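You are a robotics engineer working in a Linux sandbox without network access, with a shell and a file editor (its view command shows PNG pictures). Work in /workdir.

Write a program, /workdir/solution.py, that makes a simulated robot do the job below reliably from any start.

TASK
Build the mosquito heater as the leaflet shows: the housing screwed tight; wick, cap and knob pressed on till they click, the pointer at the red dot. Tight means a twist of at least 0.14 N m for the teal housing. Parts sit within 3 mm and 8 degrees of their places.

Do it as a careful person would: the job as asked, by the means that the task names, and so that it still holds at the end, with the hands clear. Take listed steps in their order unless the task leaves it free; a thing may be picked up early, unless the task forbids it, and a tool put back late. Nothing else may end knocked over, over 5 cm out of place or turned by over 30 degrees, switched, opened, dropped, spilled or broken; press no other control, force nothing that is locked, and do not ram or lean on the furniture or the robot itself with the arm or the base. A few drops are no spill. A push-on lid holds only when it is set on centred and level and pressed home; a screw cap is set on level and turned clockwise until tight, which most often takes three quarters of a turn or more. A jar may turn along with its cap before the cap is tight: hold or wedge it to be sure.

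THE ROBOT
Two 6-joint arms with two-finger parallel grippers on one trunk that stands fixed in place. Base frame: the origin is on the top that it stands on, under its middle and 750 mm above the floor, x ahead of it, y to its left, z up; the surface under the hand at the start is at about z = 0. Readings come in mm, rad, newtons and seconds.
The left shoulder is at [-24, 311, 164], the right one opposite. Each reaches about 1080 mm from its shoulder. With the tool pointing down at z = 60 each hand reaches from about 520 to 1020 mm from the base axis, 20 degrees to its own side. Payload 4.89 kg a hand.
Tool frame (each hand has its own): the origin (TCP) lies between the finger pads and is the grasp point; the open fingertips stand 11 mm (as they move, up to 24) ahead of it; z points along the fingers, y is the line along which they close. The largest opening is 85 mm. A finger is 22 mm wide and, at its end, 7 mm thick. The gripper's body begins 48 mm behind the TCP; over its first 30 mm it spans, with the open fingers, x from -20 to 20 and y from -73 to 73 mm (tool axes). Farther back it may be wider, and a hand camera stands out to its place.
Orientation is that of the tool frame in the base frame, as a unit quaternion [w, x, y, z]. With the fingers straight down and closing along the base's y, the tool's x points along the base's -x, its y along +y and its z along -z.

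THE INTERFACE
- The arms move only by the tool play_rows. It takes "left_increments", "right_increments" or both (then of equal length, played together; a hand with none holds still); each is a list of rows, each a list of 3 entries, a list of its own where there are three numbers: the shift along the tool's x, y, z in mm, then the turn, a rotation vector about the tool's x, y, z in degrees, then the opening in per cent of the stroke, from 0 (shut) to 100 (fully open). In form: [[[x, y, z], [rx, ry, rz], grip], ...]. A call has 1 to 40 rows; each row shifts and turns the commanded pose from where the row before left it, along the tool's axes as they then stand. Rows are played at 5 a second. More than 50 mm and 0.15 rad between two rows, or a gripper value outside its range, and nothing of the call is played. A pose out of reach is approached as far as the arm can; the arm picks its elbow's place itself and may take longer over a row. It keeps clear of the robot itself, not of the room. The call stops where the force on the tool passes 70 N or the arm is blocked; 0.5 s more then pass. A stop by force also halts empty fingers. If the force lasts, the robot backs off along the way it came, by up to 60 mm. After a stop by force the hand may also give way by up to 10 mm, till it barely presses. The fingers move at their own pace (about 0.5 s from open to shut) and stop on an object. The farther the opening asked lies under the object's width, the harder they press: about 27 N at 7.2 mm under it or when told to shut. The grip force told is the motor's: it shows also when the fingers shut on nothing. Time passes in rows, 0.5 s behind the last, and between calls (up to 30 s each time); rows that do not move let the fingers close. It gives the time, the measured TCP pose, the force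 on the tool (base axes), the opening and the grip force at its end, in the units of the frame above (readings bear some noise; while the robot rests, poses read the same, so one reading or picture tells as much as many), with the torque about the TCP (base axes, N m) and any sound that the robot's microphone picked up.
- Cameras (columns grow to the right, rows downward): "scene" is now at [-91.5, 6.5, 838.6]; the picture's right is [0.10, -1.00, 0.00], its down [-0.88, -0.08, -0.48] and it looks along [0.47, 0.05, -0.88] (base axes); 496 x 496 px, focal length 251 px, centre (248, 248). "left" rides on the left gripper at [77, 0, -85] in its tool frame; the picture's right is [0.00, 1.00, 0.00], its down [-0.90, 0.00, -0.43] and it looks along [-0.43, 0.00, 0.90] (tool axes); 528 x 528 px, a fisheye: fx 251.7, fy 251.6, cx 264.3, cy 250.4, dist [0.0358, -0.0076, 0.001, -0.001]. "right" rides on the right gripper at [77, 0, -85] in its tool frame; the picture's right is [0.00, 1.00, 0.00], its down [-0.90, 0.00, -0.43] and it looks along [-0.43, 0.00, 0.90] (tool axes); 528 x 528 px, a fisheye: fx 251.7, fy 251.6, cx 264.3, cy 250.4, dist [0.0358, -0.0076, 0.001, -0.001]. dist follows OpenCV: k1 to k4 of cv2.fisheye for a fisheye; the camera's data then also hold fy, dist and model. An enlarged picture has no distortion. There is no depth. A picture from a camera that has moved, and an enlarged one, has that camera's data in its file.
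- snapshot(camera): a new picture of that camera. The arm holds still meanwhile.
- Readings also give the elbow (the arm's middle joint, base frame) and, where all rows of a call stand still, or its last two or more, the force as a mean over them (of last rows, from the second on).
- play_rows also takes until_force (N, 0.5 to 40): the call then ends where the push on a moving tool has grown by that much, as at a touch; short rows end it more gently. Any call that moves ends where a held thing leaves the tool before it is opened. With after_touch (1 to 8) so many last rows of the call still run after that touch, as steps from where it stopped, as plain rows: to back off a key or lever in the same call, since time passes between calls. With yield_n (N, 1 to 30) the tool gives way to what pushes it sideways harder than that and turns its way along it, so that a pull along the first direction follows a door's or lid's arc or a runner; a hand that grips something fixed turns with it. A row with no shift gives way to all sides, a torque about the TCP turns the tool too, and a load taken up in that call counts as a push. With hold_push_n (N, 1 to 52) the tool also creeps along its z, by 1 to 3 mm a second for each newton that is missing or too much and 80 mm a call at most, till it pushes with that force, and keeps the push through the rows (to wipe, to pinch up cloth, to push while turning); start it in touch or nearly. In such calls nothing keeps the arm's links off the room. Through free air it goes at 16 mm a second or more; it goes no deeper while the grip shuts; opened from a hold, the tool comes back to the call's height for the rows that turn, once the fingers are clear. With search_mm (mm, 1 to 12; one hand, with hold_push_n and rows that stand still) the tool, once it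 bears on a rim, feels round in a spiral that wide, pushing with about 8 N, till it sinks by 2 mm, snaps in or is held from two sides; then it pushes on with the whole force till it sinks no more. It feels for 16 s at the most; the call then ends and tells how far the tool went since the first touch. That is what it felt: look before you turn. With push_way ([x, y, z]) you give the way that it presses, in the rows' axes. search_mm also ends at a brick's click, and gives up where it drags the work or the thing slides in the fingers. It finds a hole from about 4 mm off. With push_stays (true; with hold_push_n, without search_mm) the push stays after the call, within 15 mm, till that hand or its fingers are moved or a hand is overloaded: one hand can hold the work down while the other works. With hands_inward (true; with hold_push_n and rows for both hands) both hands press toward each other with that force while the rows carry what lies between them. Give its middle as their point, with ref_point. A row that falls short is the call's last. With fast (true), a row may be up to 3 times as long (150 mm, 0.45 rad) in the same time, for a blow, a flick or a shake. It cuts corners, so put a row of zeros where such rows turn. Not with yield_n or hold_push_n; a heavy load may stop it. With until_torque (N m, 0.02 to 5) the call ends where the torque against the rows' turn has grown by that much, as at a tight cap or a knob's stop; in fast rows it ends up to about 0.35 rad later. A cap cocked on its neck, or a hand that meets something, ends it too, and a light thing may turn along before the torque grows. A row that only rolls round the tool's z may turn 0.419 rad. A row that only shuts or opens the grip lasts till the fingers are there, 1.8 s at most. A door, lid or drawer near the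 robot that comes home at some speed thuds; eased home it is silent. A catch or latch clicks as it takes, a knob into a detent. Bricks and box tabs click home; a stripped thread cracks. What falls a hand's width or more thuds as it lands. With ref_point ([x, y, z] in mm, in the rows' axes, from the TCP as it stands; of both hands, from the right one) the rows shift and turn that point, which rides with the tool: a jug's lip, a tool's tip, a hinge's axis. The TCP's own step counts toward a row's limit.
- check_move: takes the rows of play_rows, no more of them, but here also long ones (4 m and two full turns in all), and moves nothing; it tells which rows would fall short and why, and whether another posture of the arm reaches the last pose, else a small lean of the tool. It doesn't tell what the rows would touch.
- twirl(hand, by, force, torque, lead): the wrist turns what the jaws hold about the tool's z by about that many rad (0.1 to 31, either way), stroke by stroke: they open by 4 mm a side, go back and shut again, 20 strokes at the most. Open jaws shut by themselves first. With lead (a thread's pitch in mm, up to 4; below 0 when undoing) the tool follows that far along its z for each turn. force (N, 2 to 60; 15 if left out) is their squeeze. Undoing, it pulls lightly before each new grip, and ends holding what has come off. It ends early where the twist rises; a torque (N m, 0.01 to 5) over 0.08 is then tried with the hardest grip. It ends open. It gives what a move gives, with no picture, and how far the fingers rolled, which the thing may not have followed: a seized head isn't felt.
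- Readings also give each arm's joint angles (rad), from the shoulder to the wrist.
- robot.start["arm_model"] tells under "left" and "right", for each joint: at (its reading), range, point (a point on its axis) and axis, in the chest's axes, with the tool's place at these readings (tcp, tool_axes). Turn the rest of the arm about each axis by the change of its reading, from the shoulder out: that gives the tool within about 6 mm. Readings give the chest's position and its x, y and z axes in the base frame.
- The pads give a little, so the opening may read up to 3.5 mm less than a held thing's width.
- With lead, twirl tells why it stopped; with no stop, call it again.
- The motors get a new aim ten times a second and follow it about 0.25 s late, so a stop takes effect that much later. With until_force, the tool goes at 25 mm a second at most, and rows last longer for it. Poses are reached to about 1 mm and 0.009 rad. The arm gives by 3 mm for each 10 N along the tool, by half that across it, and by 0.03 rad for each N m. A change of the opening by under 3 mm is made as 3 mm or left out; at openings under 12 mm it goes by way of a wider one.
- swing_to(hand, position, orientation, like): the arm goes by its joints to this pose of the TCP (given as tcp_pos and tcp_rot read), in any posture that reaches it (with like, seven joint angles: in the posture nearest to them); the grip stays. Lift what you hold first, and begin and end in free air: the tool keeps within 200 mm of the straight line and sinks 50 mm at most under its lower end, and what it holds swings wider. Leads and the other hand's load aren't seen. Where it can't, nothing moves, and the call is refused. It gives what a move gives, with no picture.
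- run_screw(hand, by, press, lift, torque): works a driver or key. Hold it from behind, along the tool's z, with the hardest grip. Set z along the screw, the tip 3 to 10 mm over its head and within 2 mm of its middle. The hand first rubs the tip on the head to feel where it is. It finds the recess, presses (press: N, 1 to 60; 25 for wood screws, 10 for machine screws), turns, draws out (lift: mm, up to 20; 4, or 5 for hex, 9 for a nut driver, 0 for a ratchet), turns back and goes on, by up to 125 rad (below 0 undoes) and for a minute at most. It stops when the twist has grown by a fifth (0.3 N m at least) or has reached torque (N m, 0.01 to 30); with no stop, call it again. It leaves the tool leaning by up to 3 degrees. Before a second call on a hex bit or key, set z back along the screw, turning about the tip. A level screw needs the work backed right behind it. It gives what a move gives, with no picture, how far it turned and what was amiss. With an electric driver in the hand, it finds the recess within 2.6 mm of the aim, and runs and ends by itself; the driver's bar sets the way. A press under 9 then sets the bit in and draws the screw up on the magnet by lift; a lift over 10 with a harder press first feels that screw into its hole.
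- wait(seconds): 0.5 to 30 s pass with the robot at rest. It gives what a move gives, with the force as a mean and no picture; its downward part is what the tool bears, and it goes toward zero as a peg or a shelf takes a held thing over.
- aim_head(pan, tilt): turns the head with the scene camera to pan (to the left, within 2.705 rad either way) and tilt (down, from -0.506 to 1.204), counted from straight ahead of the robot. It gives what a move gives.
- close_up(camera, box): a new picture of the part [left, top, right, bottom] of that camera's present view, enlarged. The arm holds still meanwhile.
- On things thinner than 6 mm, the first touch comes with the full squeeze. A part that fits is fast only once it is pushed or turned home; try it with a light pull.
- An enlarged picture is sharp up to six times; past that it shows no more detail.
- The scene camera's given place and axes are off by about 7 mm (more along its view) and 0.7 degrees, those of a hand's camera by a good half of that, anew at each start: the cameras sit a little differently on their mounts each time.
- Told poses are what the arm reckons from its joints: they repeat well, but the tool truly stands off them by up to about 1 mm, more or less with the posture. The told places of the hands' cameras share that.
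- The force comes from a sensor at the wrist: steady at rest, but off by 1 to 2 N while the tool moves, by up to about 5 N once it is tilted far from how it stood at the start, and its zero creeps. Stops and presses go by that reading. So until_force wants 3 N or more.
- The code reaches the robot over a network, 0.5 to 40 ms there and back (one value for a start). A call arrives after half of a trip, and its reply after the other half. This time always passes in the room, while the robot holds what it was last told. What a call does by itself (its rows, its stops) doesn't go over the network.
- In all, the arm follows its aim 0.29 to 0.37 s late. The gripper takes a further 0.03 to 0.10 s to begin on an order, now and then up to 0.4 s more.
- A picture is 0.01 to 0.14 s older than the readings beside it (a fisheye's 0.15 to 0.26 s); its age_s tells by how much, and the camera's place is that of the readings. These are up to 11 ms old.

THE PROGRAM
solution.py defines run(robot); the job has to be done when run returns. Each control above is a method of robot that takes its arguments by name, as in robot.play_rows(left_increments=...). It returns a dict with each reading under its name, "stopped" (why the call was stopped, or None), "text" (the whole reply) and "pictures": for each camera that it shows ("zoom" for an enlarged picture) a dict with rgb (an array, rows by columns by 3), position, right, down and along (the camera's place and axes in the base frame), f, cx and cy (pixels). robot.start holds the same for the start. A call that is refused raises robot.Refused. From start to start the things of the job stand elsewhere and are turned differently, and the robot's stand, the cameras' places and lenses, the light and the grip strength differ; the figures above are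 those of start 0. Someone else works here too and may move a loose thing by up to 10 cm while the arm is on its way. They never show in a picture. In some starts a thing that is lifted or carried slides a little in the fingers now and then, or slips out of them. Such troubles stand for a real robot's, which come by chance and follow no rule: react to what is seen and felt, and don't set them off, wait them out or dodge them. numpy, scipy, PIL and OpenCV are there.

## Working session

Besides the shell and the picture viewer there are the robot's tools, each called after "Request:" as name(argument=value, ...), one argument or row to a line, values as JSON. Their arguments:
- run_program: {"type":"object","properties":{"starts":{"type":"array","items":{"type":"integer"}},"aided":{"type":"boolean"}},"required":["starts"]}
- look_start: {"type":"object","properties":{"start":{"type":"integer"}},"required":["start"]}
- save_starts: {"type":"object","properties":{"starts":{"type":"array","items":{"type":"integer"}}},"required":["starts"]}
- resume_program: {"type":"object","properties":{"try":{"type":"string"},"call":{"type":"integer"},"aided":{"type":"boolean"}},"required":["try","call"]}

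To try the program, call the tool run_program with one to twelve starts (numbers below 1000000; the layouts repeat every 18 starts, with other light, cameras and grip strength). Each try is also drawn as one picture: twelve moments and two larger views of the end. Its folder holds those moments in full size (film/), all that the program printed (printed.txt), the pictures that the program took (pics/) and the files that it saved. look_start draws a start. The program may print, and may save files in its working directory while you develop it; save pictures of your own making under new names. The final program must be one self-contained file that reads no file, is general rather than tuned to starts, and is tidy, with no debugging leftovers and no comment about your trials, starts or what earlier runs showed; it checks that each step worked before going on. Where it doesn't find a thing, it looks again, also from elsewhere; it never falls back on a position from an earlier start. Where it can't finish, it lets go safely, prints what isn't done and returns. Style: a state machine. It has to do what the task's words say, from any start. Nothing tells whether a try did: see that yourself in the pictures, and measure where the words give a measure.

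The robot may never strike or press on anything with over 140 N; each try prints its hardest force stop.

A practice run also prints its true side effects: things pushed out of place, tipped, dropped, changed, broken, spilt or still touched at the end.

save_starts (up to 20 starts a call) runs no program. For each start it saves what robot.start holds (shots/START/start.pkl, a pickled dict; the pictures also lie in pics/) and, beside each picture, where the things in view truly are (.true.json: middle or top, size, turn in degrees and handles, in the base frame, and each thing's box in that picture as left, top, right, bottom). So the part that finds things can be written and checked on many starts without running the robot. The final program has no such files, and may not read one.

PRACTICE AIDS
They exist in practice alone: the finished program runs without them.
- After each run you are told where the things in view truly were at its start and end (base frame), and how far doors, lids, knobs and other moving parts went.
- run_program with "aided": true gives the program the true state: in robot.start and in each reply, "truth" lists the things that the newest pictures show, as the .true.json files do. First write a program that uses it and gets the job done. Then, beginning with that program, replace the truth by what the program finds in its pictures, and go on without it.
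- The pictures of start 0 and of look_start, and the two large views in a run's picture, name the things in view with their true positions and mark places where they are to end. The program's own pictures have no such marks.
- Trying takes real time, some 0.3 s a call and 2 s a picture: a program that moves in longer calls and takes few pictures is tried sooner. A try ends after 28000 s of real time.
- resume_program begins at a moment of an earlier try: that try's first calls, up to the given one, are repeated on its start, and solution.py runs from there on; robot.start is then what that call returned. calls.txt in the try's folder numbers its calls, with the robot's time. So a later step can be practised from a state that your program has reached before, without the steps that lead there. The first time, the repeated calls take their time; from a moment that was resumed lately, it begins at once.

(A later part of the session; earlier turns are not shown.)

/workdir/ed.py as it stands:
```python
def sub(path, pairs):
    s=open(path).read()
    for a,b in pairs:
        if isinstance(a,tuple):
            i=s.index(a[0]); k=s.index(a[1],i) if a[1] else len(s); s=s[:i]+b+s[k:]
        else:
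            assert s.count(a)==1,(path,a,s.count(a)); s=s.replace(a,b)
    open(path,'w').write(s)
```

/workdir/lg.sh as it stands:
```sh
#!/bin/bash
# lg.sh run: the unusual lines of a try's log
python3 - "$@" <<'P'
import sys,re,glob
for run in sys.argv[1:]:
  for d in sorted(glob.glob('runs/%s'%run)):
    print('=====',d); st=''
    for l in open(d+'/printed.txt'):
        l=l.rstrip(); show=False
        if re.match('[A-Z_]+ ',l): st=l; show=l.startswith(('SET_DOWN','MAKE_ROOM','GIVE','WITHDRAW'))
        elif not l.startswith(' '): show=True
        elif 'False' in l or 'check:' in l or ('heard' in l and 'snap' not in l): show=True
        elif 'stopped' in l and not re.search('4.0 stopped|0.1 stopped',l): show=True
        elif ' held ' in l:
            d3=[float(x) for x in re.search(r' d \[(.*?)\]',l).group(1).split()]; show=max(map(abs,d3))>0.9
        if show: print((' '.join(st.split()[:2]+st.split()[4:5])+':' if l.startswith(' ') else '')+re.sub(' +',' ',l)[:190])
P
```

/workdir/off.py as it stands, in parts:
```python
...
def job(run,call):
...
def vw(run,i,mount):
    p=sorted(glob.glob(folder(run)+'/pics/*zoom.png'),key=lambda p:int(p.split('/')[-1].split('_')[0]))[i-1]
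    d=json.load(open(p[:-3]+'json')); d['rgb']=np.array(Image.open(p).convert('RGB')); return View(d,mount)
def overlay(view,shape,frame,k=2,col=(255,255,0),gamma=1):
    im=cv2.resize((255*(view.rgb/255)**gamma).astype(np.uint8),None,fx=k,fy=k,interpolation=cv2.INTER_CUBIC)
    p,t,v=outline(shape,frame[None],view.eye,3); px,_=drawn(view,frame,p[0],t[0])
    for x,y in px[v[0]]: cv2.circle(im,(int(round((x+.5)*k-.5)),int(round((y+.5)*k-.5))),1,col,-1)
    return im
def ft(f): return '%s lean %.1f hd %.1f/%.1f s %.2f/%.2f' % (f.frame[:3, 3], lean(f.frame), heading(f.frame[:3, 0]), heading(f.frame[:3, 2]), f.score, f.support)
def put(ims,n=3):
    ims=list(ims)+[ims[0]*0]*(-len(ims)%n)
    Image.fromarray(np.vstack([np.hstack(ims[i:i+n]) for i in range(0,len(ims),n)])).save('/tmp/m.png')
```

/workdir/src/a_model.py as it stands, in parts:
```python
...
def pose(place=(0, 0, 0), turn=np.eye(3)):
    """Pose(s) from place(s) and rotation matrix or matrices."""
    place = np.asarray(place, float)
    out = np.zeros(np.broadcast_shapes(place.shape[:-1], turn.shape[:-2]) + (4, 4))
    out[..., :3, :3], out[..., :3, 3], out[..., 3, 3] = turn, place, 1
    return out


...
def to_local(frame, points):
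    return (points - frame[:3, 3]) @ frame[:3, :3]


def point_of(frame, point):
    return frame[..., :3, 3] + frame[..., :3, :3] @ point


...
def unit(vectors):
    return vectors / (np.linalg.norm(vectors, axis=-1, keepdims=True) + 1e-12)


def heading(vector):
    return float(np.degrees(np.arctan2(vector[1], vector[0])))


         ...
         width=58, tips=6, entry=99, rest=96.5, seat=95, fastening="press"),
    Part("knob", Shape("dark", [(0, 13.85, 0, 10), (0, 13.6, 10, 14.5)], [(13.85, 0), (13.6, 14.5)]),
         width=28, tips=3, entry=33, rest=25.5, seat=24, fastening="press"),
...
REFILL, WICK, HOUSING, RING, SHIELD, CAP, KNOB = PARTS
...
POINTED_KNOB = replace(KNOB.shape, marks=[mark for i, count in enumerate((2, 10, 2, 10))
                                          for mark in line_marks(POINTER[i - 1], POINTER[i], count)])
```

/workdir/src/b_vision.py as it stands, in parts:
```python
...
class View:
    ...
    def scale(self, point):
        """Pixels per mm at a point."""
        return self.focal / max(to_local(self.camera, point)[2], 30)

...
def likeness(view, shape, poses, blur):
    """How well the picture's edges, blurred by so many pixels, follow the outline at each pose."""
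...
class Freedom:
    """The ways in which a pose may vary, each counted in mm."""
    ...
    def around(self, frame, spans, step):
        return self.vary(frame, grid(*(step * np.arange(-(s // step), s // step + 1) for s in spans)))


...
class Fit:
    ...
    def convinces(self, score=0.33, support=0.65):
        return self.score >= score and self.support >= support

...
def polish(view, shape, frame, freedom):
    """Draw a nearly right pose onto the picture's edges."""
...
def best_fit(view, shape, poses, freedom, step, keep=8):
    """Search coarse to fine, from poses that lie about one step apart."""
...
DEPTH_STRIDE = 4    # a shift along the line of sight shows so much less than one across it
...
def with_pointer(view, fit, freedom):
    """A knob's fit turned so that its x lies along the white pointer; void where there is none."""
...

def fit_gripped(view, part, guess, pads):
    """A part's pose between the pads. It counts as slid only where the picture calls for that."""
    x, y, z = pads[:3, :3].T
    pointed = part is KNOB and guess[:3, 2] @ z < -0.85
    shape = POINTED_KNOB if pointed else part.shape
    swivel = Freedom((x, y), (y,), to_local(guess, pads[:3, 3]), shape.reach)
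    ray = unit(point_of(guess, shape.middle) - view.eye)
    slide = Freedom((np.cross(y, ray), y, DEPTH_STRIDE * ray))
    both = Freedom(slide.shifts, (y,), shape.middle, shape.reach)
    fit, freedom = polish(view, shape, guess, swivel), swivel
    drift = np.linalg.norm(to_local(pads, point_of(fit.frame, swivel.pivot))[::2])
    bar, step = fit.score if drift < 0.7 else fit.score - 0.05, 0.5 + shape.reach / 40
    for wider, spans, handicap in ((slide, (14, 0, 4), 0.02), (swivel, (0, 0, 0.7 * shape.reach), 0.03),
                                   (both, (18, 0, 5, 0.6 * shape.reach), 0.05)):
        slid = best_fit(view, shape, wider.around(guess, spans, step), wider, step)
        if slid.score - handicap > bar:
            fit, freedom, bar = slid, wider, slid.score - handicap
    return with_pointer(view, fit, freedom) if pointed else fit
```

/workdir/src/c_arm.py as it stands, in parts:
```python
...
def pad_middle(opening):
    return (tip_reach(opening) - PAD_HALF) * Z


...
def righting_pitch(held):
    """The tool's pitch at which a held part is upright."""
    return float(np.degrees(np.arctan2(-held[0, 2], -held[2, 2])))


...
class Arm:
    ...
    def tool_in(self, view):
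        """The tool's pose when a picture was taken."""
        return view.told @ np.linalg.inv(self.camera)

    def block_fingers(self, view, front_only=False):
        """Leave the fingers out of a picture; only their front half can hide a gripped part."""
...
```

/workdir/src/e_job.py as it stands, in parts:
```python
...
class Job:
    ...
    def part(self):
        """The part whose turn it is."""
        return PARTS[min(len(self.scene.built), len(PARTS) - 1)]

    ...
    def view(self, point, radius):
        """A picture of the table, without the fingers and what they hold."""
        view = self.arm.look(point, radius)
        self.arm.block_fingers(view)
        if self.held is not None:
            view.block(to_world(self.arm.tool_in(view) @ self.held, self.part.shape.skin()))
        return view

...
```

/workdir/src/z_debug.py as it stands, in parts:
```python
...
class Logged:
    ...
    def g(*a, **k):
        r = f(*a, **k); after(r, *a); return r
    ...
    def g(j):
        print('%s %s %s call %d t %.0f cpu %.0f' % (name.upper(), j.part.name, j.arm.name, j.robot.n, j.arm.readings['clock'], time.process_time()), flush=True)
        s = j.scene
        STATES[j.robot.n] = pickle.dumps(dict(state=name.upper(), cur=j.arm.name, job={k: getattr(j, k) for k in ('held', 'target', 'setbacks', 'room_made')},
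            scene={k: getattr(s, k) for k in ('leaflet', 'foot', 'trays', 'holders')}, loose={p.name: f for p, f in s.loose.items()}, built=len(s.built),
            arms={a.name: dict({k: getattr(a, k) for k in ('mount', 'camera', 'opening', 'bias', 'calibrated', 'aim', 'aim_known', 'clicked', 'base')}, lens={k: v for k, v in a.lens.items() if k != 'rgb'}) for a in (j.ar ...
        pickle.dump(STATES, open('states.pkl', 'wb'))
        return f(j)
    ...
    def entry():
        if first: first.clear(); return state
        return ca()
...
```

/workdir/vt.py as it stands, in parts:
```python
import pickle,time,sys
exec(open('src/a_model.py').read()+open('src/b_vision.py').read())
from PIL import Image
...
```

```bash
cd /workdir && ./lg.sh '018*' | cut -c1-170
```

```text
===== runs/018_start10
APPROACH ring 144: hover False [135.73 22.82 97.28 0. 0. ] inf 0
INSERT knob 263: v82 held [ 1.48 -0.41 24.28] d [ 1.85 -0.14 -1.81] tilt 0.5 s 0.64/0.94 at [-1.19 -0.82 27.54]
WITHDRAW knob left call 278 t 494 cpu 88
The heater is built.
===== runs/018_start13
MAKE_ROOM refill right call 25 t 42 cpu 11
INSERT knob 271: v79 held [ 2.32 -1.03 27.27] d [ 2.11 -1.08 0.56] tilt 10.3 s 0.46/0.90 at [ -1.57 -2.38 154.6 ]
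knob, insert: there is no room to put it on as it is held
CARRY knob 272: hover False [135.52 -25.24 54.2 51.3 -1.39] inf 0
SET_DOWN knob left call 273 t 480 cpu 77
SET_DOWN knob 273: v81 held [ 0.33 -0.11 25.79] d [-1.34 0.71 -2.29] tilt -8.0 s 0.40/0.96 at [ 99. 220.31 35.58]
INSERT knob 298: v91 held [ 1.41 -0.07 25.48] d [ 1.23 -0.13 -1.2 ] tilt 2.7 s 0.62/1.00 at [ 0.5 -0.86 27.48]
WITHDRAW knob left call 313 t 547 cpu 86
The heater is built.
===== runs/018_start16
MAKE_ROOM refill right call 22 t 41 cpu 16
MAKE_ROOM refill 22: v10 foot False [134. -38.55 0. ] lean 0.0 hd -93.6/0.0 s 0.69/0.90
refill, make_room: the foot is not where it was seen
APPROACH knob 254: #256 check: 6 left hand would fall short: row 6 (row 6: the arm would meet the robot's body; short by 18.0 mm and 0.0 rad; no clear posture reaches the
APPROACH knob 254: #257 check: 6 left hand would fall short: row 6 (row 6: the arm would meet the robot's body; short by 18.0 mm and 0.0 rad; no clear posture reaches the
APPROACH knob 254: #258 check: 8 left hand would fall short: row 8 (row 8: the arm would meet the robot's body; short by 18.0 mm and 0.0 rad; no clear posture reaches the
APPROACH knob 254: #259 check: 9 left hand would fall short: row 9 (row 9: the arm would meet the robot's body; short by 13.0 mm and 0.0 rad; no clear posture reaches the
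APPROACH knob 254: #260 check: 10 left hand would fall short: row 10 (row 10: the arm would meet the robot's body; short by 13.0 mm and 0.0 rad; no clear posture reaches 
APPROACH knob 254: #261 check: 10 left hand would fall short: row 10 (row 10: the arm would meet the robot's body; short by 13.0 mm and 0.0 rad; no clear posture reaches 
CARRY knob 268: v76 held [ 3.05 -0.26 28.12] d [-0.94 -0.26 0.15] tilt 13.5 s 0.60/0.91 at [ 4.93 177.74 24.81]
INSERT knob 272: v82 held [-3.31 -0.22 35.26] d [-6.19 0.03 7.08] tilt 12.5 s 0.42/0.88 at [ 6.76 -4. 20.75]
INSERT knob 272: lowered False [ 6.76 -4. 20.75] hd 0.8
INSERT knob 272: v83 held [ 3.15 -0.27 27.85] d [ 6.46 -0.06 -7.41] tilt 12.5 s 0.49/0.89 at [-0.15 -0.09 41.53]
INSERT knob 272: v84 held [-4.51 -0.11 36.51] d [-7.66 0.16 8.66] tilt 12.5 s 0.41/0.82 at [ 7.4 -4.35 19.53]
INSERT knob 272: lowered False [ 7.4 -4.35 19.53] hd 1.0
INSERT knob 272: v86 held [-9.11 -0.36 41.71] d [-5.46 -0.08 6.1 ] tilt 9.2 s 0.50/0.84 at [ 6.83 -3.94 23.93]
INSERT knob 272: lowered False [ 6.83 -3.94 23.93] hd 0.4
knob, press: it doesn't click
CARRY knob 304: v89 held [-13.45 -0.64 36.56] d [-4.44 -0.1 -5.02] tilt -26.2 s 0.55/0.97 at [-0.75 0.1 20.94]
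CARRY knob 304: hover False [ 127.62 -113.7 55.56 -38.7 13.53] inf 0
SET_DOWN knob left call 305 t 528 cpu 95
SET_DOWN knob 305: v90 held [-11.52 -0.51 34.49] d [ 1.93 0.13 -2.07] tilt -26.2 s 0.65/0.99 at [ 64.95 169.6 32.35]
knob, insert: it can't be made out between the fingers
SET_DOWN knob left call 339 t 585 cpu 103
WITHDRAW knob left call 379 t 650 cpu 112
The heater is built.
===== runs/018_start4
MAKE_ROOM refill right call 22 t 39 cpu 10
MAKE_ROOM refill 22: v10 foot False [154.6 69.95 -0. ] lean 0.0 hd -103.3/0.0 s 0.67/0.86
refill, make_room: the foot is not where it was seen
WITHDRAW knob left call 281 t 482 cpu 84
The heater is built.
===== runs/018_start5
MAKE_ROOM refill right call 22 t 40 cpu 17
APPROACH shield 200: #202 check: 6 left hand would fall short: row 6 (row 6: the arm would meet the robot's body; short by 16.0 mm and 0.0 rad; no clear posture reaches t
APPROACH shield 200: #203 check: 7 left hand would fall short: row 7 (row 7: the arm would meet the robot's body; short by 16.0 mm and 0.0 rad; no clear posture reaches t
APPROACH shield 200: #204 check: 8 left hand would fall short: row 8 (row 8: the arm would meet the robot's body; short by 16.0 mm and 0.0 rad; no clear posture reaches t
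APPROACH shield 200: #205 check: 6 left hand would fall short: row 6 (row 6: the arm would meet the robot's body; short by 20.0 mm and 0.0 rad; no clear posture reaches t
APPROACH shield 200: #206 check: 7 left hand would fall short: row 7 (row 7: the arm would meet the robot's body; short by 20.0 mm and 0.0 rad; no clear posture reaches t
APPROACH shield 200: #207 check: 8 left hand would fall short: row 8 (row 8: the arm would meet the robot's body; short by 20.0 mm and 0.0 rad; no clear posture reaches t
knob, approach: it is not where it was seen
knob, insert: it can't be made out between the fingers
knob, carry: it can't be made out between the fingers
SET_DOWN knob left call 295 t 525 cpu 105
knob, insert: it can't be made out between the fingers
knob, carry: it can't be made out between the fingers
SET_DOWN knob left call 331 t 582 cpu 114
knob, insert: it can't be made out between the fingers
knob, carry: it can't be made out between the fingers
SET_DOWN knob left call 366 t 638 cpu 124
knob, insert: it can't be made out between the fingers
knob, carry: it can't be made out between the fingers
SET_DOWN knob left call 401 t 694 cpu 134
GIVE_UP knob left call 407 t 708 cpu 135
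WITHDRAW knob left call 407 t 708 cpu 135
Not done: knob.
===== runs/018_start6
INSERT knob 270: v82 held [-1.06 -0.62 22.25] d [-1.21 -0.69 -4.35] tilt 38.0 s 0.39/0.66 at [ 0.49 1.77 29.74]
INSERT knob 270: lowered False [ 0.49 1.77 29.74] hd 12.3
knob, insert: it can't be made out between the fingers
knob, carry: it can't be made out between the fingers
knob, carry: it can't be made out between the fingers
SET_DOWN knob left call 283 t 496 cpu 82
SET_DOWN knob 283: v86 held [ 1.17 0.07 25.5 ] d [2.23 0.68 3.25] tilt 1.0 s 0.55/1.00 at [ 42.96 121.58 35.79]
INSERT knob 308: v96 held [11.65 -1.31 8.45] d [ 10.82 -1.38 -18.15] tilt 38.2 s 0.40/0.70 at [ 3.34 -9.78 43.85]
INSERT knob 308: lowered False [ 3.34 -9.78 43.85] hd 36.5
knob, insert: it can't be made out between the fingers
knob, carry: it can't be made out between the fingers
SET_DOWN knob left call 320 t 555 cpu 92
SET_DOWN knob 320: v99 held [ 4.01 -0.56 23.69] d [-7.64 0.74 15.23] tilt 7.7 s 0.44/0.91 at [ 80.88 165.53 35.06]
INSERT knob 345: v109 held [ 0.32 0.22 25.15] d [ 1.19 0.09 -1.34] tilt -0.0 s 0.67/0.93 at [ 0.44 -0.75 27.06]
WITHDRAW knob left call 361 t 625 cpu 102
The heater is built.
```

```bash
cd /workdir && python3 - <<'E'
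from off import *
ims=[]
for run,vs in (('018_start5',(120,121)),('018_start6',(81,82,96)),('018_start13',(78,79,81)),('018_start16',(76,82,100)),('018_start10',(82,))):
    for i in vs:
        v=vw(run,i,pose()); ims.append(cv2.resize((255*(v.rgb/255)**0.7).astype(np.uint8),(400,400)))
put(ims,4)
E
```

```text
(no output)
```

View /tmp/m.png

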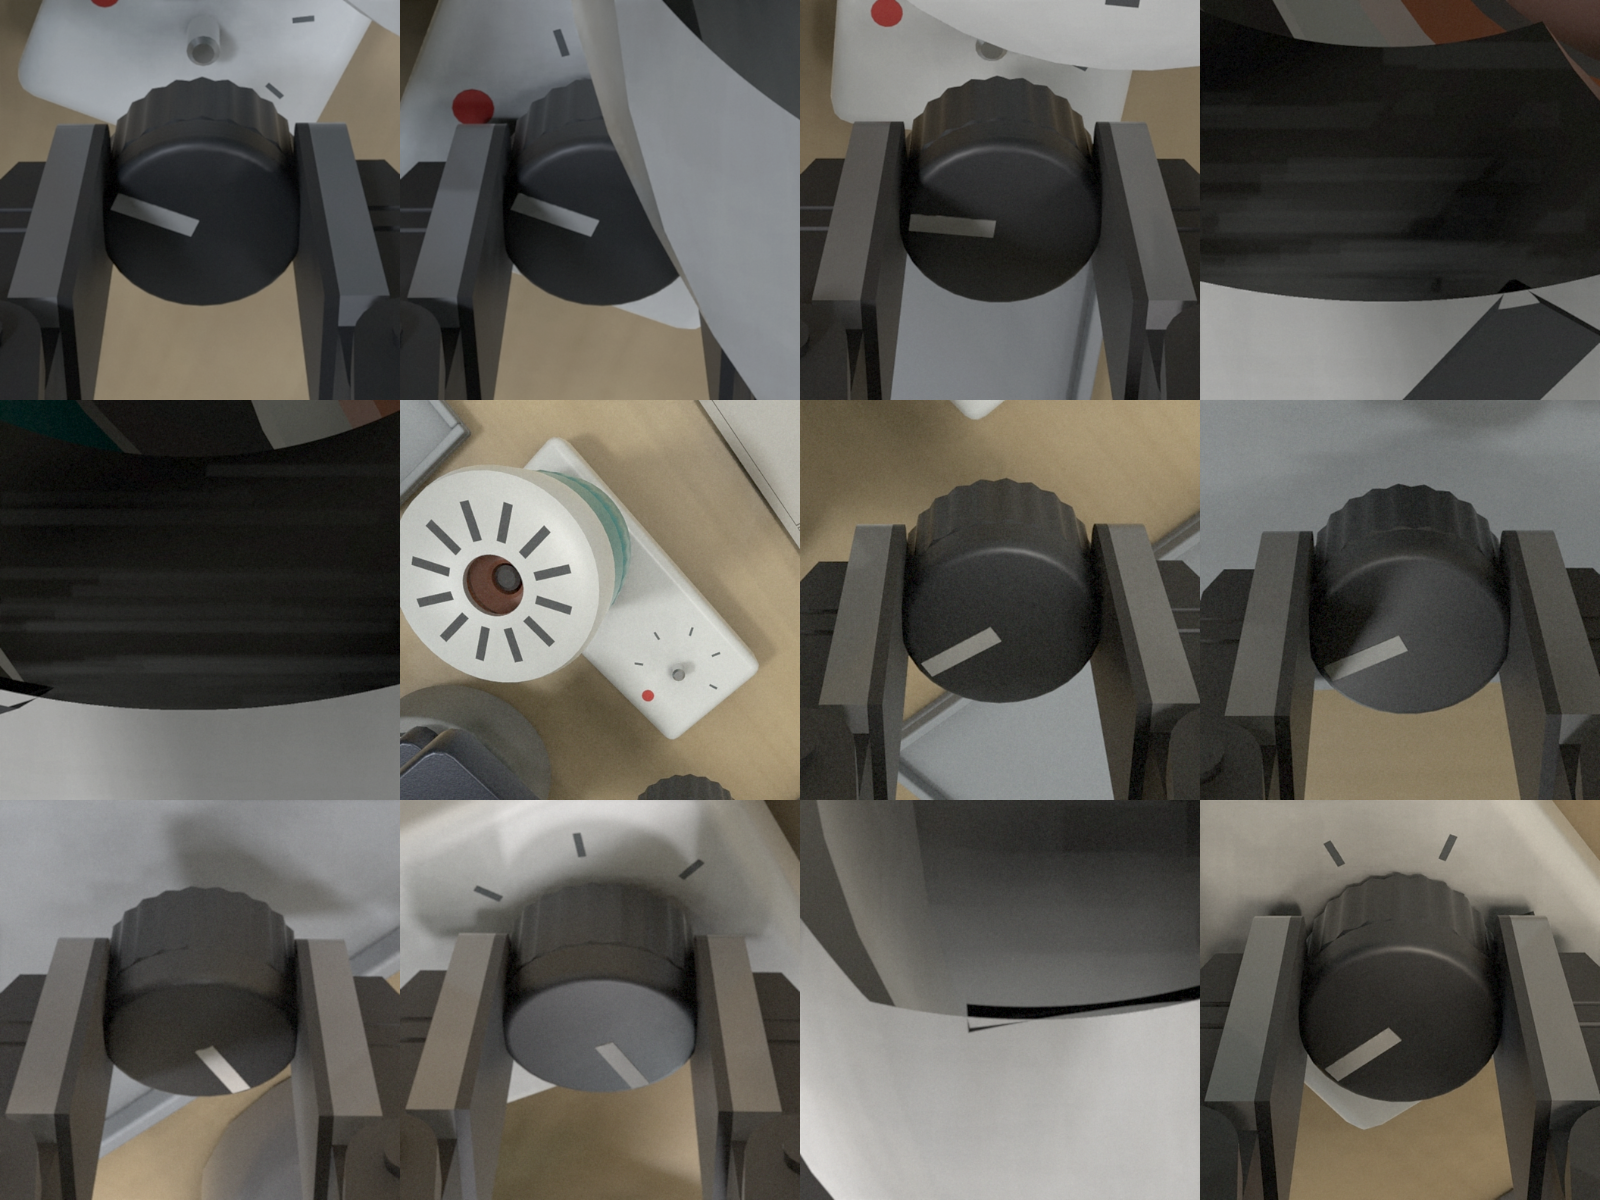

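```bash
cd /workdir && cat held_test.py
```

```text
exec(open('off.py').read())
for call,vs,w in ((35,(12,16,17),39.9),(68,(25,27,29),6.7),(98,(34,38),57.1),(201,(56,58,60),21.6),(228,(65,69),29.6),(255,(74,78),56.7),(284,(83,85,87,88,89),27.5)):
    j=job('015',call); held=j.held; j.arm.readings[j.arm.name+'_grip_width']=w
    for i in vs:
        v=vw('015',i,j.arm.mount); j.arm.block_fingers(v,True); tool=j.arm.tool_in(v); t=time.time()
        f=fit_gripped(v,j.part,tool@held,tool@pose(pad_middle(j.part.width))); h=np.linalg.inv(tool)@f.frame
        print(j.part.name,i,h[:3,3],(h-held)[:3,3],'tilt %.1f hd %.1f s %.2f/%.2f %.1fs'%(righting_pitch(h),heading(h[:3,0]),f.score,f.support,time.time()-t),end=' | '); held=h
        for dz,dt in ((-2,0),(-6,0),(0,8),(-4,-6)):
            pv=pose(pad_middle(j.part.width)); g=pv@pose(dz*Z,about(Y,dt))@np.linalg.inv(pv)@held
            f=fit_gripped(v,j.part,tool@g,tool@pv); h=np.linalg.inv(tool)@f.frame; print('%.1f %.1f %.0f;'%((h-held)[0,3],(h-held)[2,3],righting_pitch(h)-righting_pitch(held)),end=' ')
        print()
```

```bash
cd /workdir && cat > /tmp/k.py <<'E'
from off import *
ims=[]
for run,call,vs,w in (('018_start13',271,(77,79),26.7),('018_start16',268,(76,),27),('018_start16',272,(82,),27),('018_start10',263,(81,82),27.5)):
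    j=job(run,call); j.arm.readings['left_grip_width']=w
    for i in vs:
        v=vw(run,i,j.arm.mount); j.arm.block_fingers(v,True); tool=j.arm.tool_in(v); g=tool@j.held
        f=fit_gripped(v,KNOB,g,tool@pose(pad_middle(28))); h=np.linalg.inv(tool)@f.frame
        print(run,i,j.held[:3,3],'%.1f'%righting_pitch(j.held),likeness(v,POINTED_KNOB,g[None],.25*v.scale(g[:3,3])),h[:3,3],'%.1f'%righting_pitch(h),ft(f))
        ims.append(overlay(v,POINTED_KNOB,g,2,gamma=.6)[150:850,200:860])
put(ims,3)
E
PYTHONPATH=. python3 /tmp/k.py
```

```text
Traceback (most recent call last):
  File "/tmp/k.py", line 1, in <module>
    from off import *
  File "/workdir/off.py", line 2, in <module>
    exec(''.join(open(f).read() for f in sorted(glob.glob('src/[a-e]_*.py'))))
    ~~~~^^^^^^^^^^^^^^^^^^^^^^^^^^^^^^^^^^^^^^^^^^^^^^^^^^^^^^^^^^^^^^^^^^^^^^
  File "<string>", line 12, in <module>
ModuleNotFoundError: No module named 'cv2'
```

View /tmp/m.png

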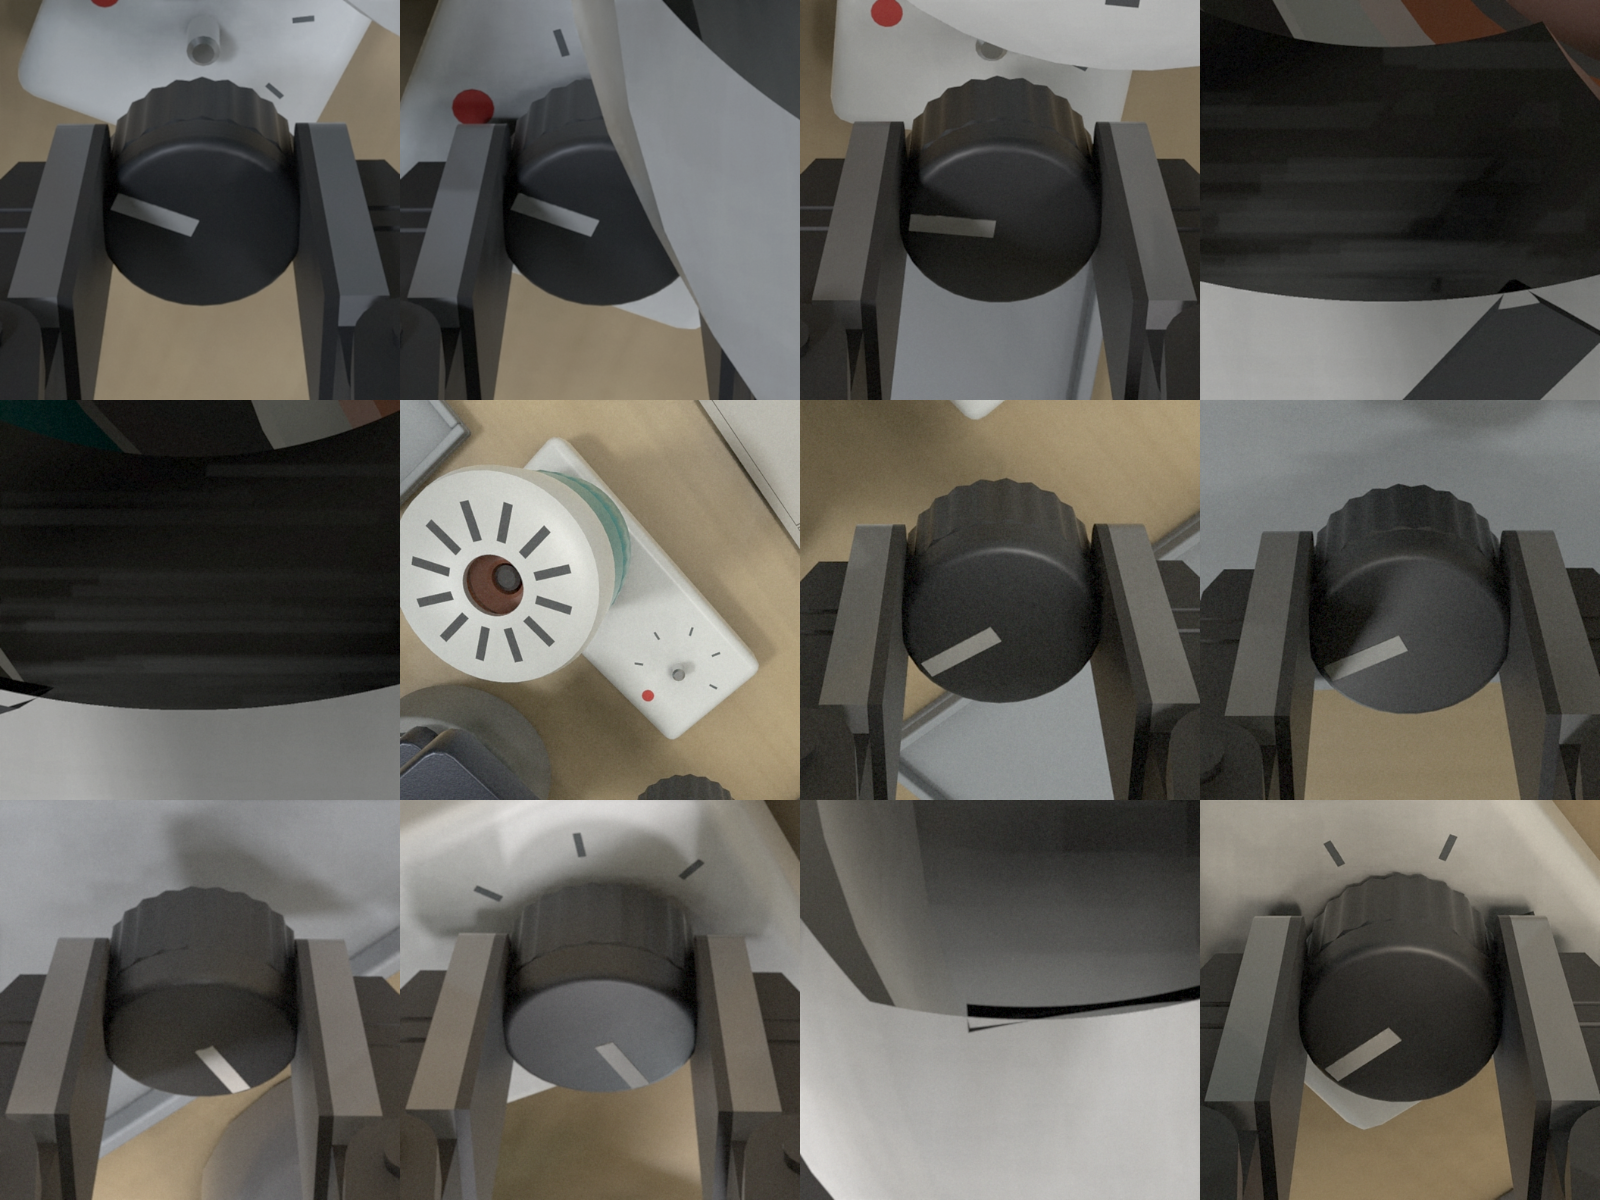

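```bash
cd /workdir && python3 - < /tmp/k.py
```

```text
018_start13 77 [ 0.21  0.04 26.72] -1.4 [0.64] [ 0.19  0.01 26.72] -1.5 [ 111.81 -266.54   24.93] lean 1.6 hd -107.5/118.5 s 0.64/0.99
018_start13 79 [ 0.21  0.04 26.72] -1.4 [0.37] [ 1.78 -0.91 27.86] 9.9 [137.37 -22.68 153.68] lean 11.3 hd -179.2/-125.7 s 0.48/0.89
018_start16 76 [ 3.99  0.   27.98] 15.9 [0.28] [ 3.05 -0.26 28.12] 13.5 [  92.11 -285.84   24.8 ] lean 2.4 hd -105.6/45.1 s 0.60/0.91
018_start16 82 [ 3.05 -0.26 28.12] 13.5 [0.38] [-3.44 -0.21 35.56] 13.5 [ 118.61 -105.83   20.4 ] lean 0.7 hd 171.5/167.1 s 0.43/0.88
018_start10 81 [-0.28 -0.26 26.1 ] -0.3 [0.66] [-0.37 -0.26 26.09] -1.2 [132.4  -52.3   68.54] lean 0.4 hd 176.7/41.5 s 0.65/0.97
018_start10 82 [-0.28 -0.26 26.1 ] -0.3 [0.59] [ 1.47 -0.42 24.3 ] 0.6 [133.35 -51.34  27.28] lean 1.4 hd 177.0/-129.3 s 0.64/0.94
```

View /tmp/m.png

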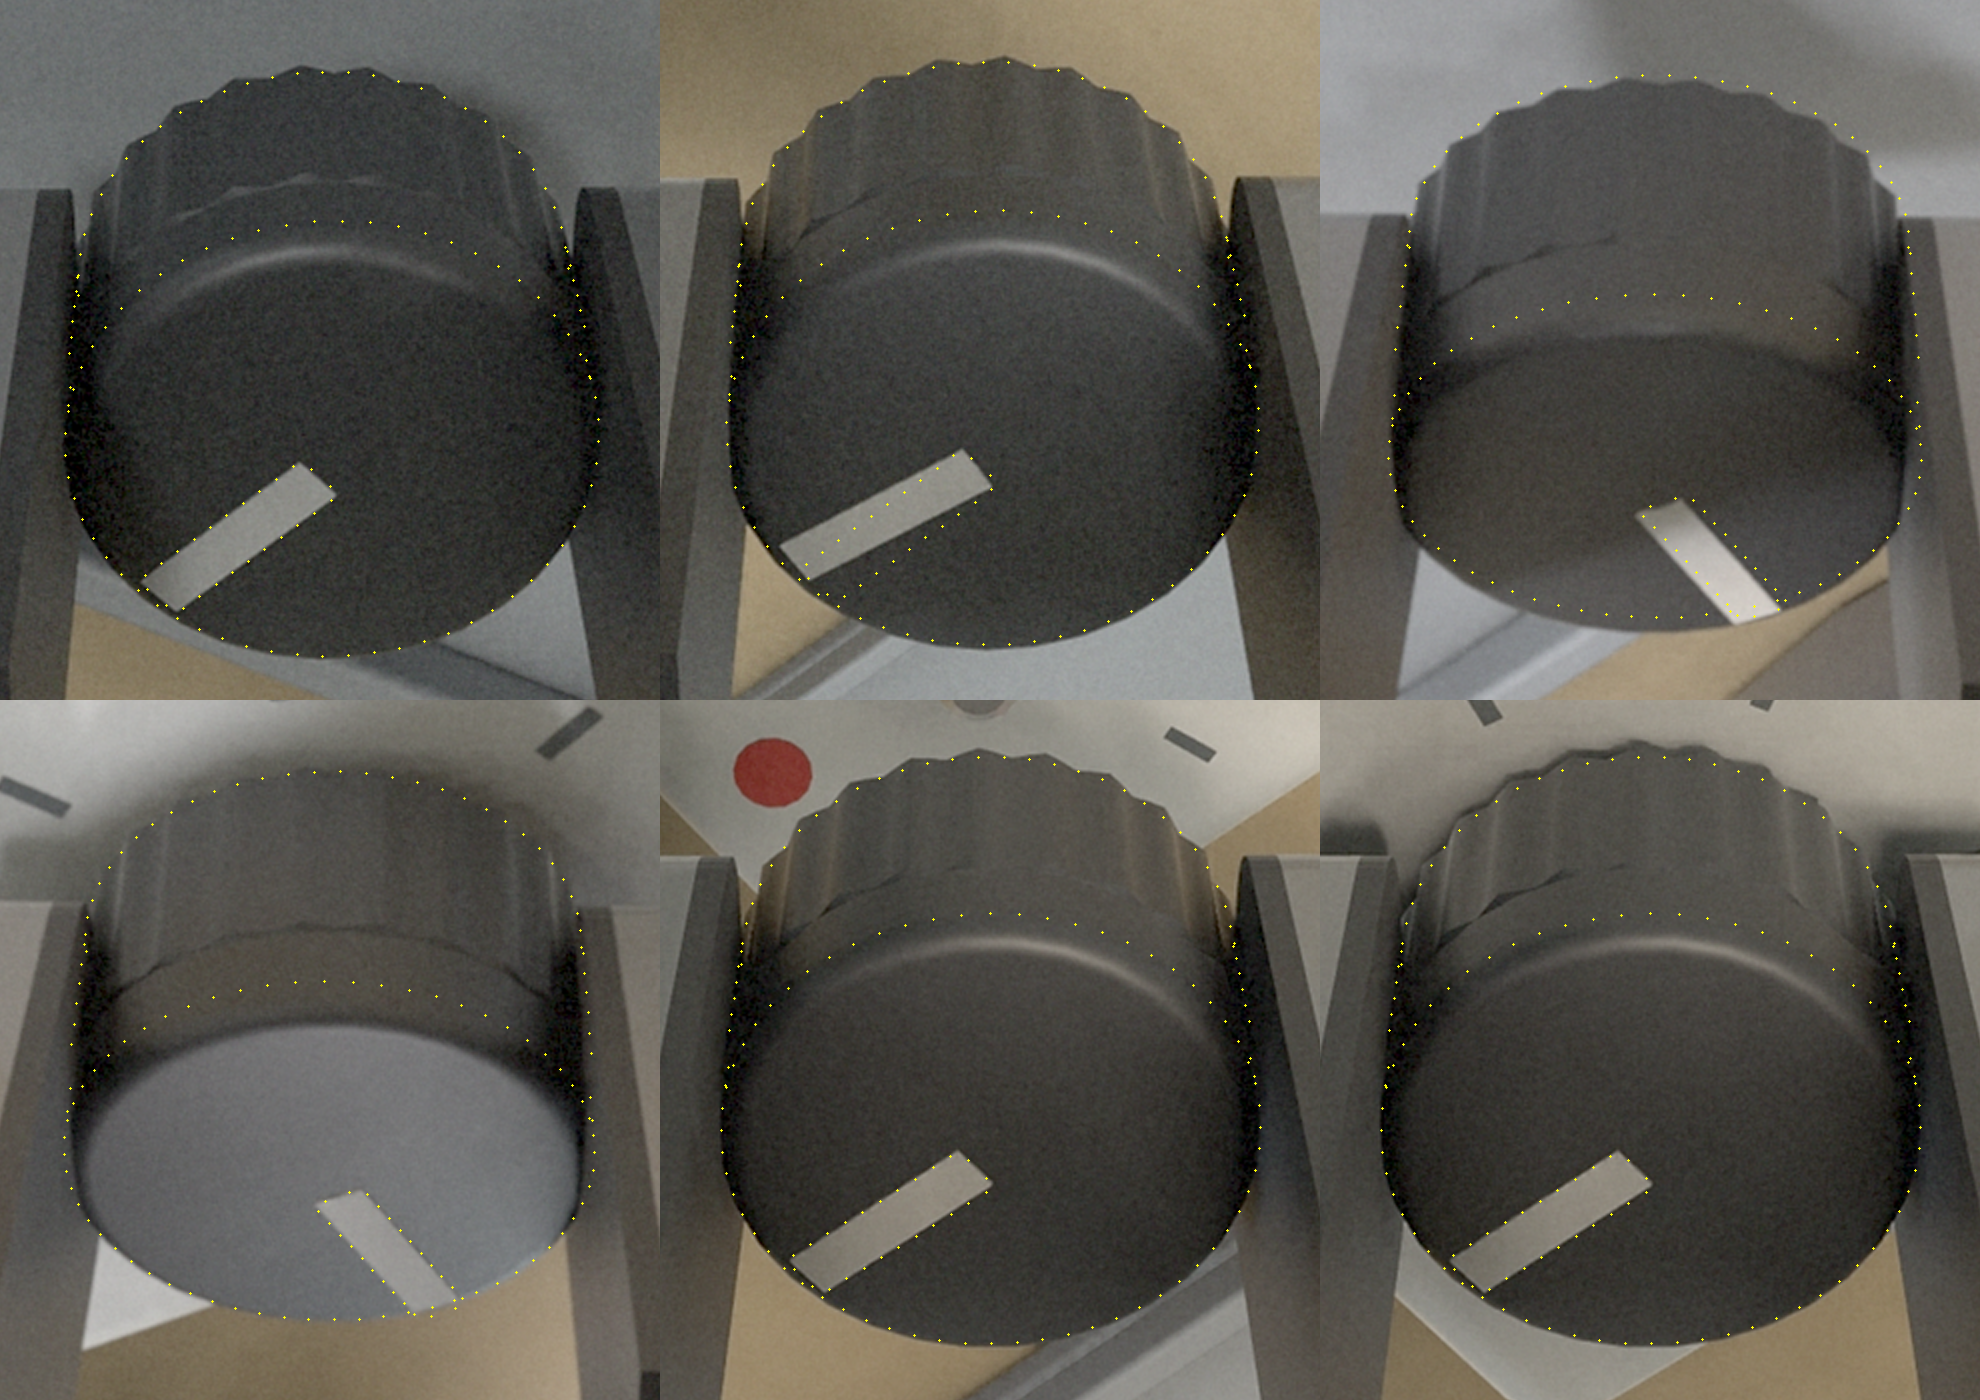

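```bash
cd /workdir && python3 - <<'E'
from ed import sub
sub('src/a_model.py',[('[(13.85, 0), (13.6, 14.5)]','[(13.85, 0), (12.8, 15.6)]')])
sub('src/b_vision.py',[
(('def fit_gripped',None),'''def fit_gripped(view, part, guess, pads):
    """A part's pose between the pads. It counts as slid only where the picture calls for that."""
    x, y, z = pads[:3, :3].T
    pointed = part is KNOB and guess[:3, 2] @ z < -0.85
    shape = POINTED_KNOB if pointed else part.shape
    swivel = Freedom((x, y), (y,), to_local(guess, pads[:3, 3]), shape.reach)
    ray = unit(point_of(guess, shape.middle) - view.eye)
    slide = Freedom((np.cross(y, ray), y, DEPTH_STRIDE * ray))
    both = Freedom(slide.shifts, (y,), shape.middle, shape.reach)
    step, ranked = 0.5 + shape.reach / 40, []
    for freedom, spans, handicap in ((swivel, None, 0), (slide, (14, 0, 4), 0.02),
                                     (swivel, (0, 0, 0.7 * shape.reach), 0.03),
                                     (both, (18, 0, 5, 0.6 * shape.reach), 0.05)):
        fit = (best_fit(view, shape, freedom.around(guess, spans, step), freedom, step) if spans
               else polish(view, shape, guess, freedom))
        fit = with_pointer(view, fit, freedom) if pointed else fit
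        shift = point_of(fit.frame, swivel.pivot) - pads[:3, 3]
        across, deep = abs(shift @ slide.shifts[0]), abs(shift @ ray)
        handicap += 0.05 * (not spans and abs(shift @ x) > 0.7) + 0.1 * (deep > 0.7 + 3 * across)
        ranked.append((fit.score - handicap, fit))
    return max(ranked, key=lambda entry: entry[0])[1]
''')])
E
cat > replay.py <<'E'
# replay.py RUNGLOB part: refit all in-hand pictures
from off import *
import re
for d in sorted(glob.glob('runs/'+sys.argv[1])):
    run=d[5:]; j=None; w=None
    for l in open(d+'/printed.txt'):
        m=re.match(r'([A-Z_]+) (\w+) \w+ call (\d+)',l)
        if m:
            if m[1]=='CARRY' and last=='GRASP' and m[2] in sys.argv[2:]: j=job(run,int(m[3])); held=j.held; print('--',run,m[2],held[:3,3],'tilt %.1f hd %.1f'%(righting_pitch(held),heading(held[:3,0])))
            elif m[1] in('FIND',): j=None
            last=m[1]
        m=re.match(r'  v(\d+) held',l)
        if m and j:
            j.arm.readings[j.arm.name+'_grip_width']=j.part.width-.7
            v=vw(run,int(m[1]),j.arm.mount); j.arm.block_fingers(v,True); tool=j.arm.tool_in(v)
            f=fit_gripped(v,j.part,tool@held,tool@pose(pad_middle(j.part.width))); h=np.linalg.inv(tool)@f.frame
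            print('  ',m[1],(h-held)[:3,3],'tilt %.1f hd %.1f s %.2f/%.2f'%(righting_pitch(h),heading(h[:3,0]),f.score,f.support))
            if f.convinces(.45,.8): held=h
E
python3 replay.py '018*' knob
```

```text
-- 018_start10 knob [-0.29  0.   26.1 ] tilt 0.1 hd -129.3
   76 [ 0.2  -0.37  0.  ] tilt 0.3 hd -129.0 s 0.67/1.00
   78 [-0.11  0.06 -0.  ] tilt -0.6 hd -129.1 s 0.71/1.00
   81 [ 0.02 -0.01  0.  ] tilt -0.5 hd -129.1 s 0.71/1.00
   82 [-0.07 -0.   -0.  ] tilt -0.7 hd -128.9 s 0.64/0.95
-- 018_start13 knob [ 0.93  0.   26.7 ] tilt 0.1 hd -132.0
   77 [-0.6   0.03  0.02] tilt -1.2 hd -132.6 s 0.65/1.00
   79 [-0.15 -0.   -0.  ] tilt -1.0 hd -122.7 s 0.71/1.00
   80 [ 0.05 -0.02 -0.  ] tilt -0.8 hd -122.5 s 0.72/1.00
   81 [ 0.08 -0.   -0.  ] tilt -0.6 hd -117.0 s 0.59/1.00
-- 018_start13 knob [ 0.11  0.   26.7 ] tilt -0.0 hd -55.6
   85 [-0.32 -0.02 -0.  ] tilt -1.1 hd -57.2 s 0.67/1.00
   87 [-0.01 -0.04 -0.  ] tilt -1.4 hd -57.7 s 0.70/1.00
   90 [ 0.07 -0.03  0.  ] tilt -1.2 hd -63.3 s 0.72/0.99
   91 [0.06 0.02 0.  ] tilt -0.8 hd -63.0 s 0.68/0.99
-- 018_start16 knob [ 3.99  0.   27.98] tilt 15.9 hd 150.2
   76 [-0.39 -0.23 -0.  ] tilt 15.9 hd 150.8 s 0.69/1.00
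   78 [-0.07  0.07 -0.05] tilt 16.7 hd 150.6 s 0.66/0.97
   81 [ 0.07 -0.08  0.  ] tilt 16.7 hd 150.4 s 0.68/1.00
   82 [ 0.11 -0.06 -0.01] tilt 16.8 hd 150.5 s 0.62/1.00
   83 [-0.08  0.01  0.01] tilt 16.7 hd 150.3 s 0.70/1.00
   84 [ 0.01 -0.   -0.01] tilt 16.8 hd 150.3 s 0.61/0.97
   85 [-0.06  0.02  0.  ] tilt 16.7 hd 150.3 s 0.69/1.00
   86 [-0.05  0.04  0.02] tilt 16.4 hd 150.8 s 0.68/0.97
   87 [ 0.04  0.05 -0.01] tilt 16.5 hd 151.2 s 0.68/1.00
   88 [-0.04  0.05  0.02] tilt 16.2 hd 151.7 s 0.70/1.00
   89 [-4.71 -0.28 -2.52] tilt -16.4 hd 154.7 s 0.59/0.96
   90 [-0.03  0.17 -0.  ] tilt -16.5 hd 155.7 s 0.69/1.00
-- 018_start16 knob [-0.14  0.   26.9 ] tilt 0.1 hd -71.7
   94 [-0.22 -0.25 -0.  ] tilt -0.3 hd -71.8 s 0.69/1.00
   96 [-0.03 -0.   -0.  ] tilt -0.6 hd -72.5 s 0.73/0.99
   99 [-0.04  0.03 -0.  ] tilt -0.9 hd -73.0 s 0.73/0.99
   100 [-0.32 -0.08 -0.01] tilt -2.1 hd -73.0 s 0.00/0.00
   101 [0.17 0.05 0.  ] tilt -0.5 hd -73.1 s 0.70/0.97
-- 018_start16 knob [-0.08  0.   27.2 ] tilt 0.1 hd -116.3
   105 [ 0.14 -0.24 -0.  ] tilt -0.5 hd -116.7 s 0.67/0.99
   107 [0.01 0.02 0.  ] tilt -0.8 hd -116.9 s 0.72/1.00
   110 [ 0.02  0.02 -0.  ] tilt -0.7 hd -116.8 s 0.73/1.00
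   111 [-0.   -0.04 -0.  ] tilt -0.5 hd -116.6 s 0.64/0.91
-- 018_start4 knob [-0.29  0.   26.8 ] tilt 0.2 hd -130.3
   77 [ 0.03 -0.05  0.  ] tilt 0.2 hd -130.8 s 0.67/1.00
   79 [-0.11  0.06 -0.01] tilt -0.8 hd -131.0 s 0.69/0.99
   82 [0.01 0.05 0.  ] tilt -0.8 hd -130.7 s 0.70/1.00
   83 [0.03 0.02 0.  ] tilt -0.6 hd -130.6 s 0.63/0.99
-- 018_start5 knob [-0.15  0.   26.6 ] tilt 0.1 hd -67.5
   79 [-0.03  0.03  0.  ] tilt 0.2 hd -66.8 s 0.65/0.95
   81 [-0.04 -0.1  -0.  ] tilt 0.0 hd -66.9 s 0.67/1.00
   84 [-0.02 -0.07 -0.  ] tilt -0.3 hd -67.2 s 0.64/0.99
   85 [-0.12 -0.16 -0.  ] tilt -1.3 hd 105.5 s 0.11/0.37
   86 [-0.05 -0.21 -0.  ] tilt -1.0 hd 102.4 s 0.08/0.35
   87 [-0.11 -0.07 -0.01] tilt -1.2 hd -68.2 s 0.66/0.97
-- 018_start5 knob [ 0.12  0.   26.9 ] tilt -0.1 hd -67.0
   91 [-0.3  -0.17 -0.  ] tilt -1.2 hd -68.2 s 0.63/0.97
   93 [-0.01  0.02 -0.  ] tilt -1.2 hd -68.3 s 0.66/0.99
   96 [ 0.03 -0.06  0.  ] tilt -1.0 hd -67.8 s 0.67/1.00
   97 [-0.07 -0.12 -0.  ] tilt -1.3 hd 65.5 s 0.11/0.42
   98 [-0.09 -0.04 -0.  ] tilt -1.5 hd 67.5 s 0.11/0.43
   99 [-0.09  0.03 -0.  ] tilt -1.3 hd -68.3 s 0.65/0.97
-- 018_start5 knob [ 0.35  0.   26.7 ] tilt 0.1 hd -66.8
   103 [-0.37 -0.09  0.  ] tilt -1.3 hd -68.3 s 0.63/0.96
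   105 [ 0.04 -0.04 -0.  ] tilt -1.1 hd -68.0 s 0.66/1.00
   108 [ 0.    0.03 -0.  ] tilt -1.1 hd -68.1 s 0.67/0.99
   109 [-0.07 -0.15  0.  ] tilt -1.4 hd 69.9 s 0.11/0.41
   110 [-0.03 -0.23  0.  ] tilt -1.2 hd 77.6 s 0.12/0.39
   111 [-0.06 -0.01 -0.  ] tilt -1.4 hd -68.2 s 0.65/0.97
-- 018_start5 knob [ 0.2  0.  27.5] tilt -0.1 hd -66.4
   115 [-0.38 -0.18  0.  ] tilt -1.3 hd -67.4 s 0.66/1.00
   117 [ 0.02 -0.02  0.  ] tilt -1.2 hd -67.3 s 0.68/0.99
   120 [-0.02  0.02 -0.  ] tilt -1.3 hd -67.4 s 0.69/0.99
   121 [-0.07 -0.07 -0.  ] tilt -1.5 hd 73.7 s 0.14/0.42
   122 [ 0.43 -0.   -0.56] tilt -1.3 hd 77.7 s 0.15/0.45
   123 [-0.04  0.05 -0.  ] tilt -1.4 hd -67.6 s 0.66/0.99
-- 018_start6 knob [ 0.21  0.   26.6 ] tilt -0.0 hd -83.4
   76 [0.1  0.12 0.  ] tilt -0.1 hd -82.9 s 0.67/0.95
   78 [-0.07 -0.06  0.  ] tilt -0.9 hd -84.3 s 0.68/0.99
   81 [-0.01 -0.02  0.  ] tilt -1.0 hd -84.4 s 0.69/0.99
   82 [ 11.58  -0.93 -17.99] tilt 32.6 hd -115.7 s 0.22/0.48
   83 [ 0. -0.  0.] tilt -1.0 hd -116.4 s 0.00/0.00
   84 [0. 0. 0.] tilt -1.0 hd -119.4 s 0.00/0.00
   85 [ 0.  0. -0.] tilt -1.0 hd -124.4 s 0.00/0.00
   86 [-0.01  0.03 -0.  ] tilt -0.6 hd -84.0 s 0.69/1.00
-- 018_start6 knob [ 1.14  0.   26.6 ] tilt 0.2 hd -80.0
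   90 [-0.25  0.05  0.02] tilt -0.7 hd -80.5 s 0.67/1.00
   92 [-0.02 -0.08  0.  ] tilt -0.8 hd -80.4 s 0.68/1.00
   95 [-0.    0.06  0.  ] tilt -0.9 hd -80.5 s 0.69/1.00
   96 [ 8.49 -0.24 -3.2 ] tilt 35.3 hd -62.4 s 0.17/0.84
   97 [ 5.25 -0.77  6.7 ] tilt -0.9 hd -86.3 s 0.31/0.35
   98 [ 2.   -0.81 11.61] tilt -0.9 hd -84.6 s 0.28/0.39
   99 [ 0.14  0.13 -0.01] tilt -0.4 hd -80.2 s 0.62/0.99
-- 018_start6 knob [-0.08  0.   26.5 ] tilt 0.0 hd -53.3
   103 [-0.53  0.   -0.  ] tilt -0.8 hd -54.7 s 0.64/1.00
   105 [-0.2   0.03 -0.01] tilt -1.6 hd -55.4 s 0.70/0.99
   108 [-0.03  0.09 -0.  ] tilt -1.7 hd -55.8 s 0.68/0.99
   109 [-0.08 -0.03  0.  ] tilt -1.4 hd -58.8 s 0.68/0.97
```

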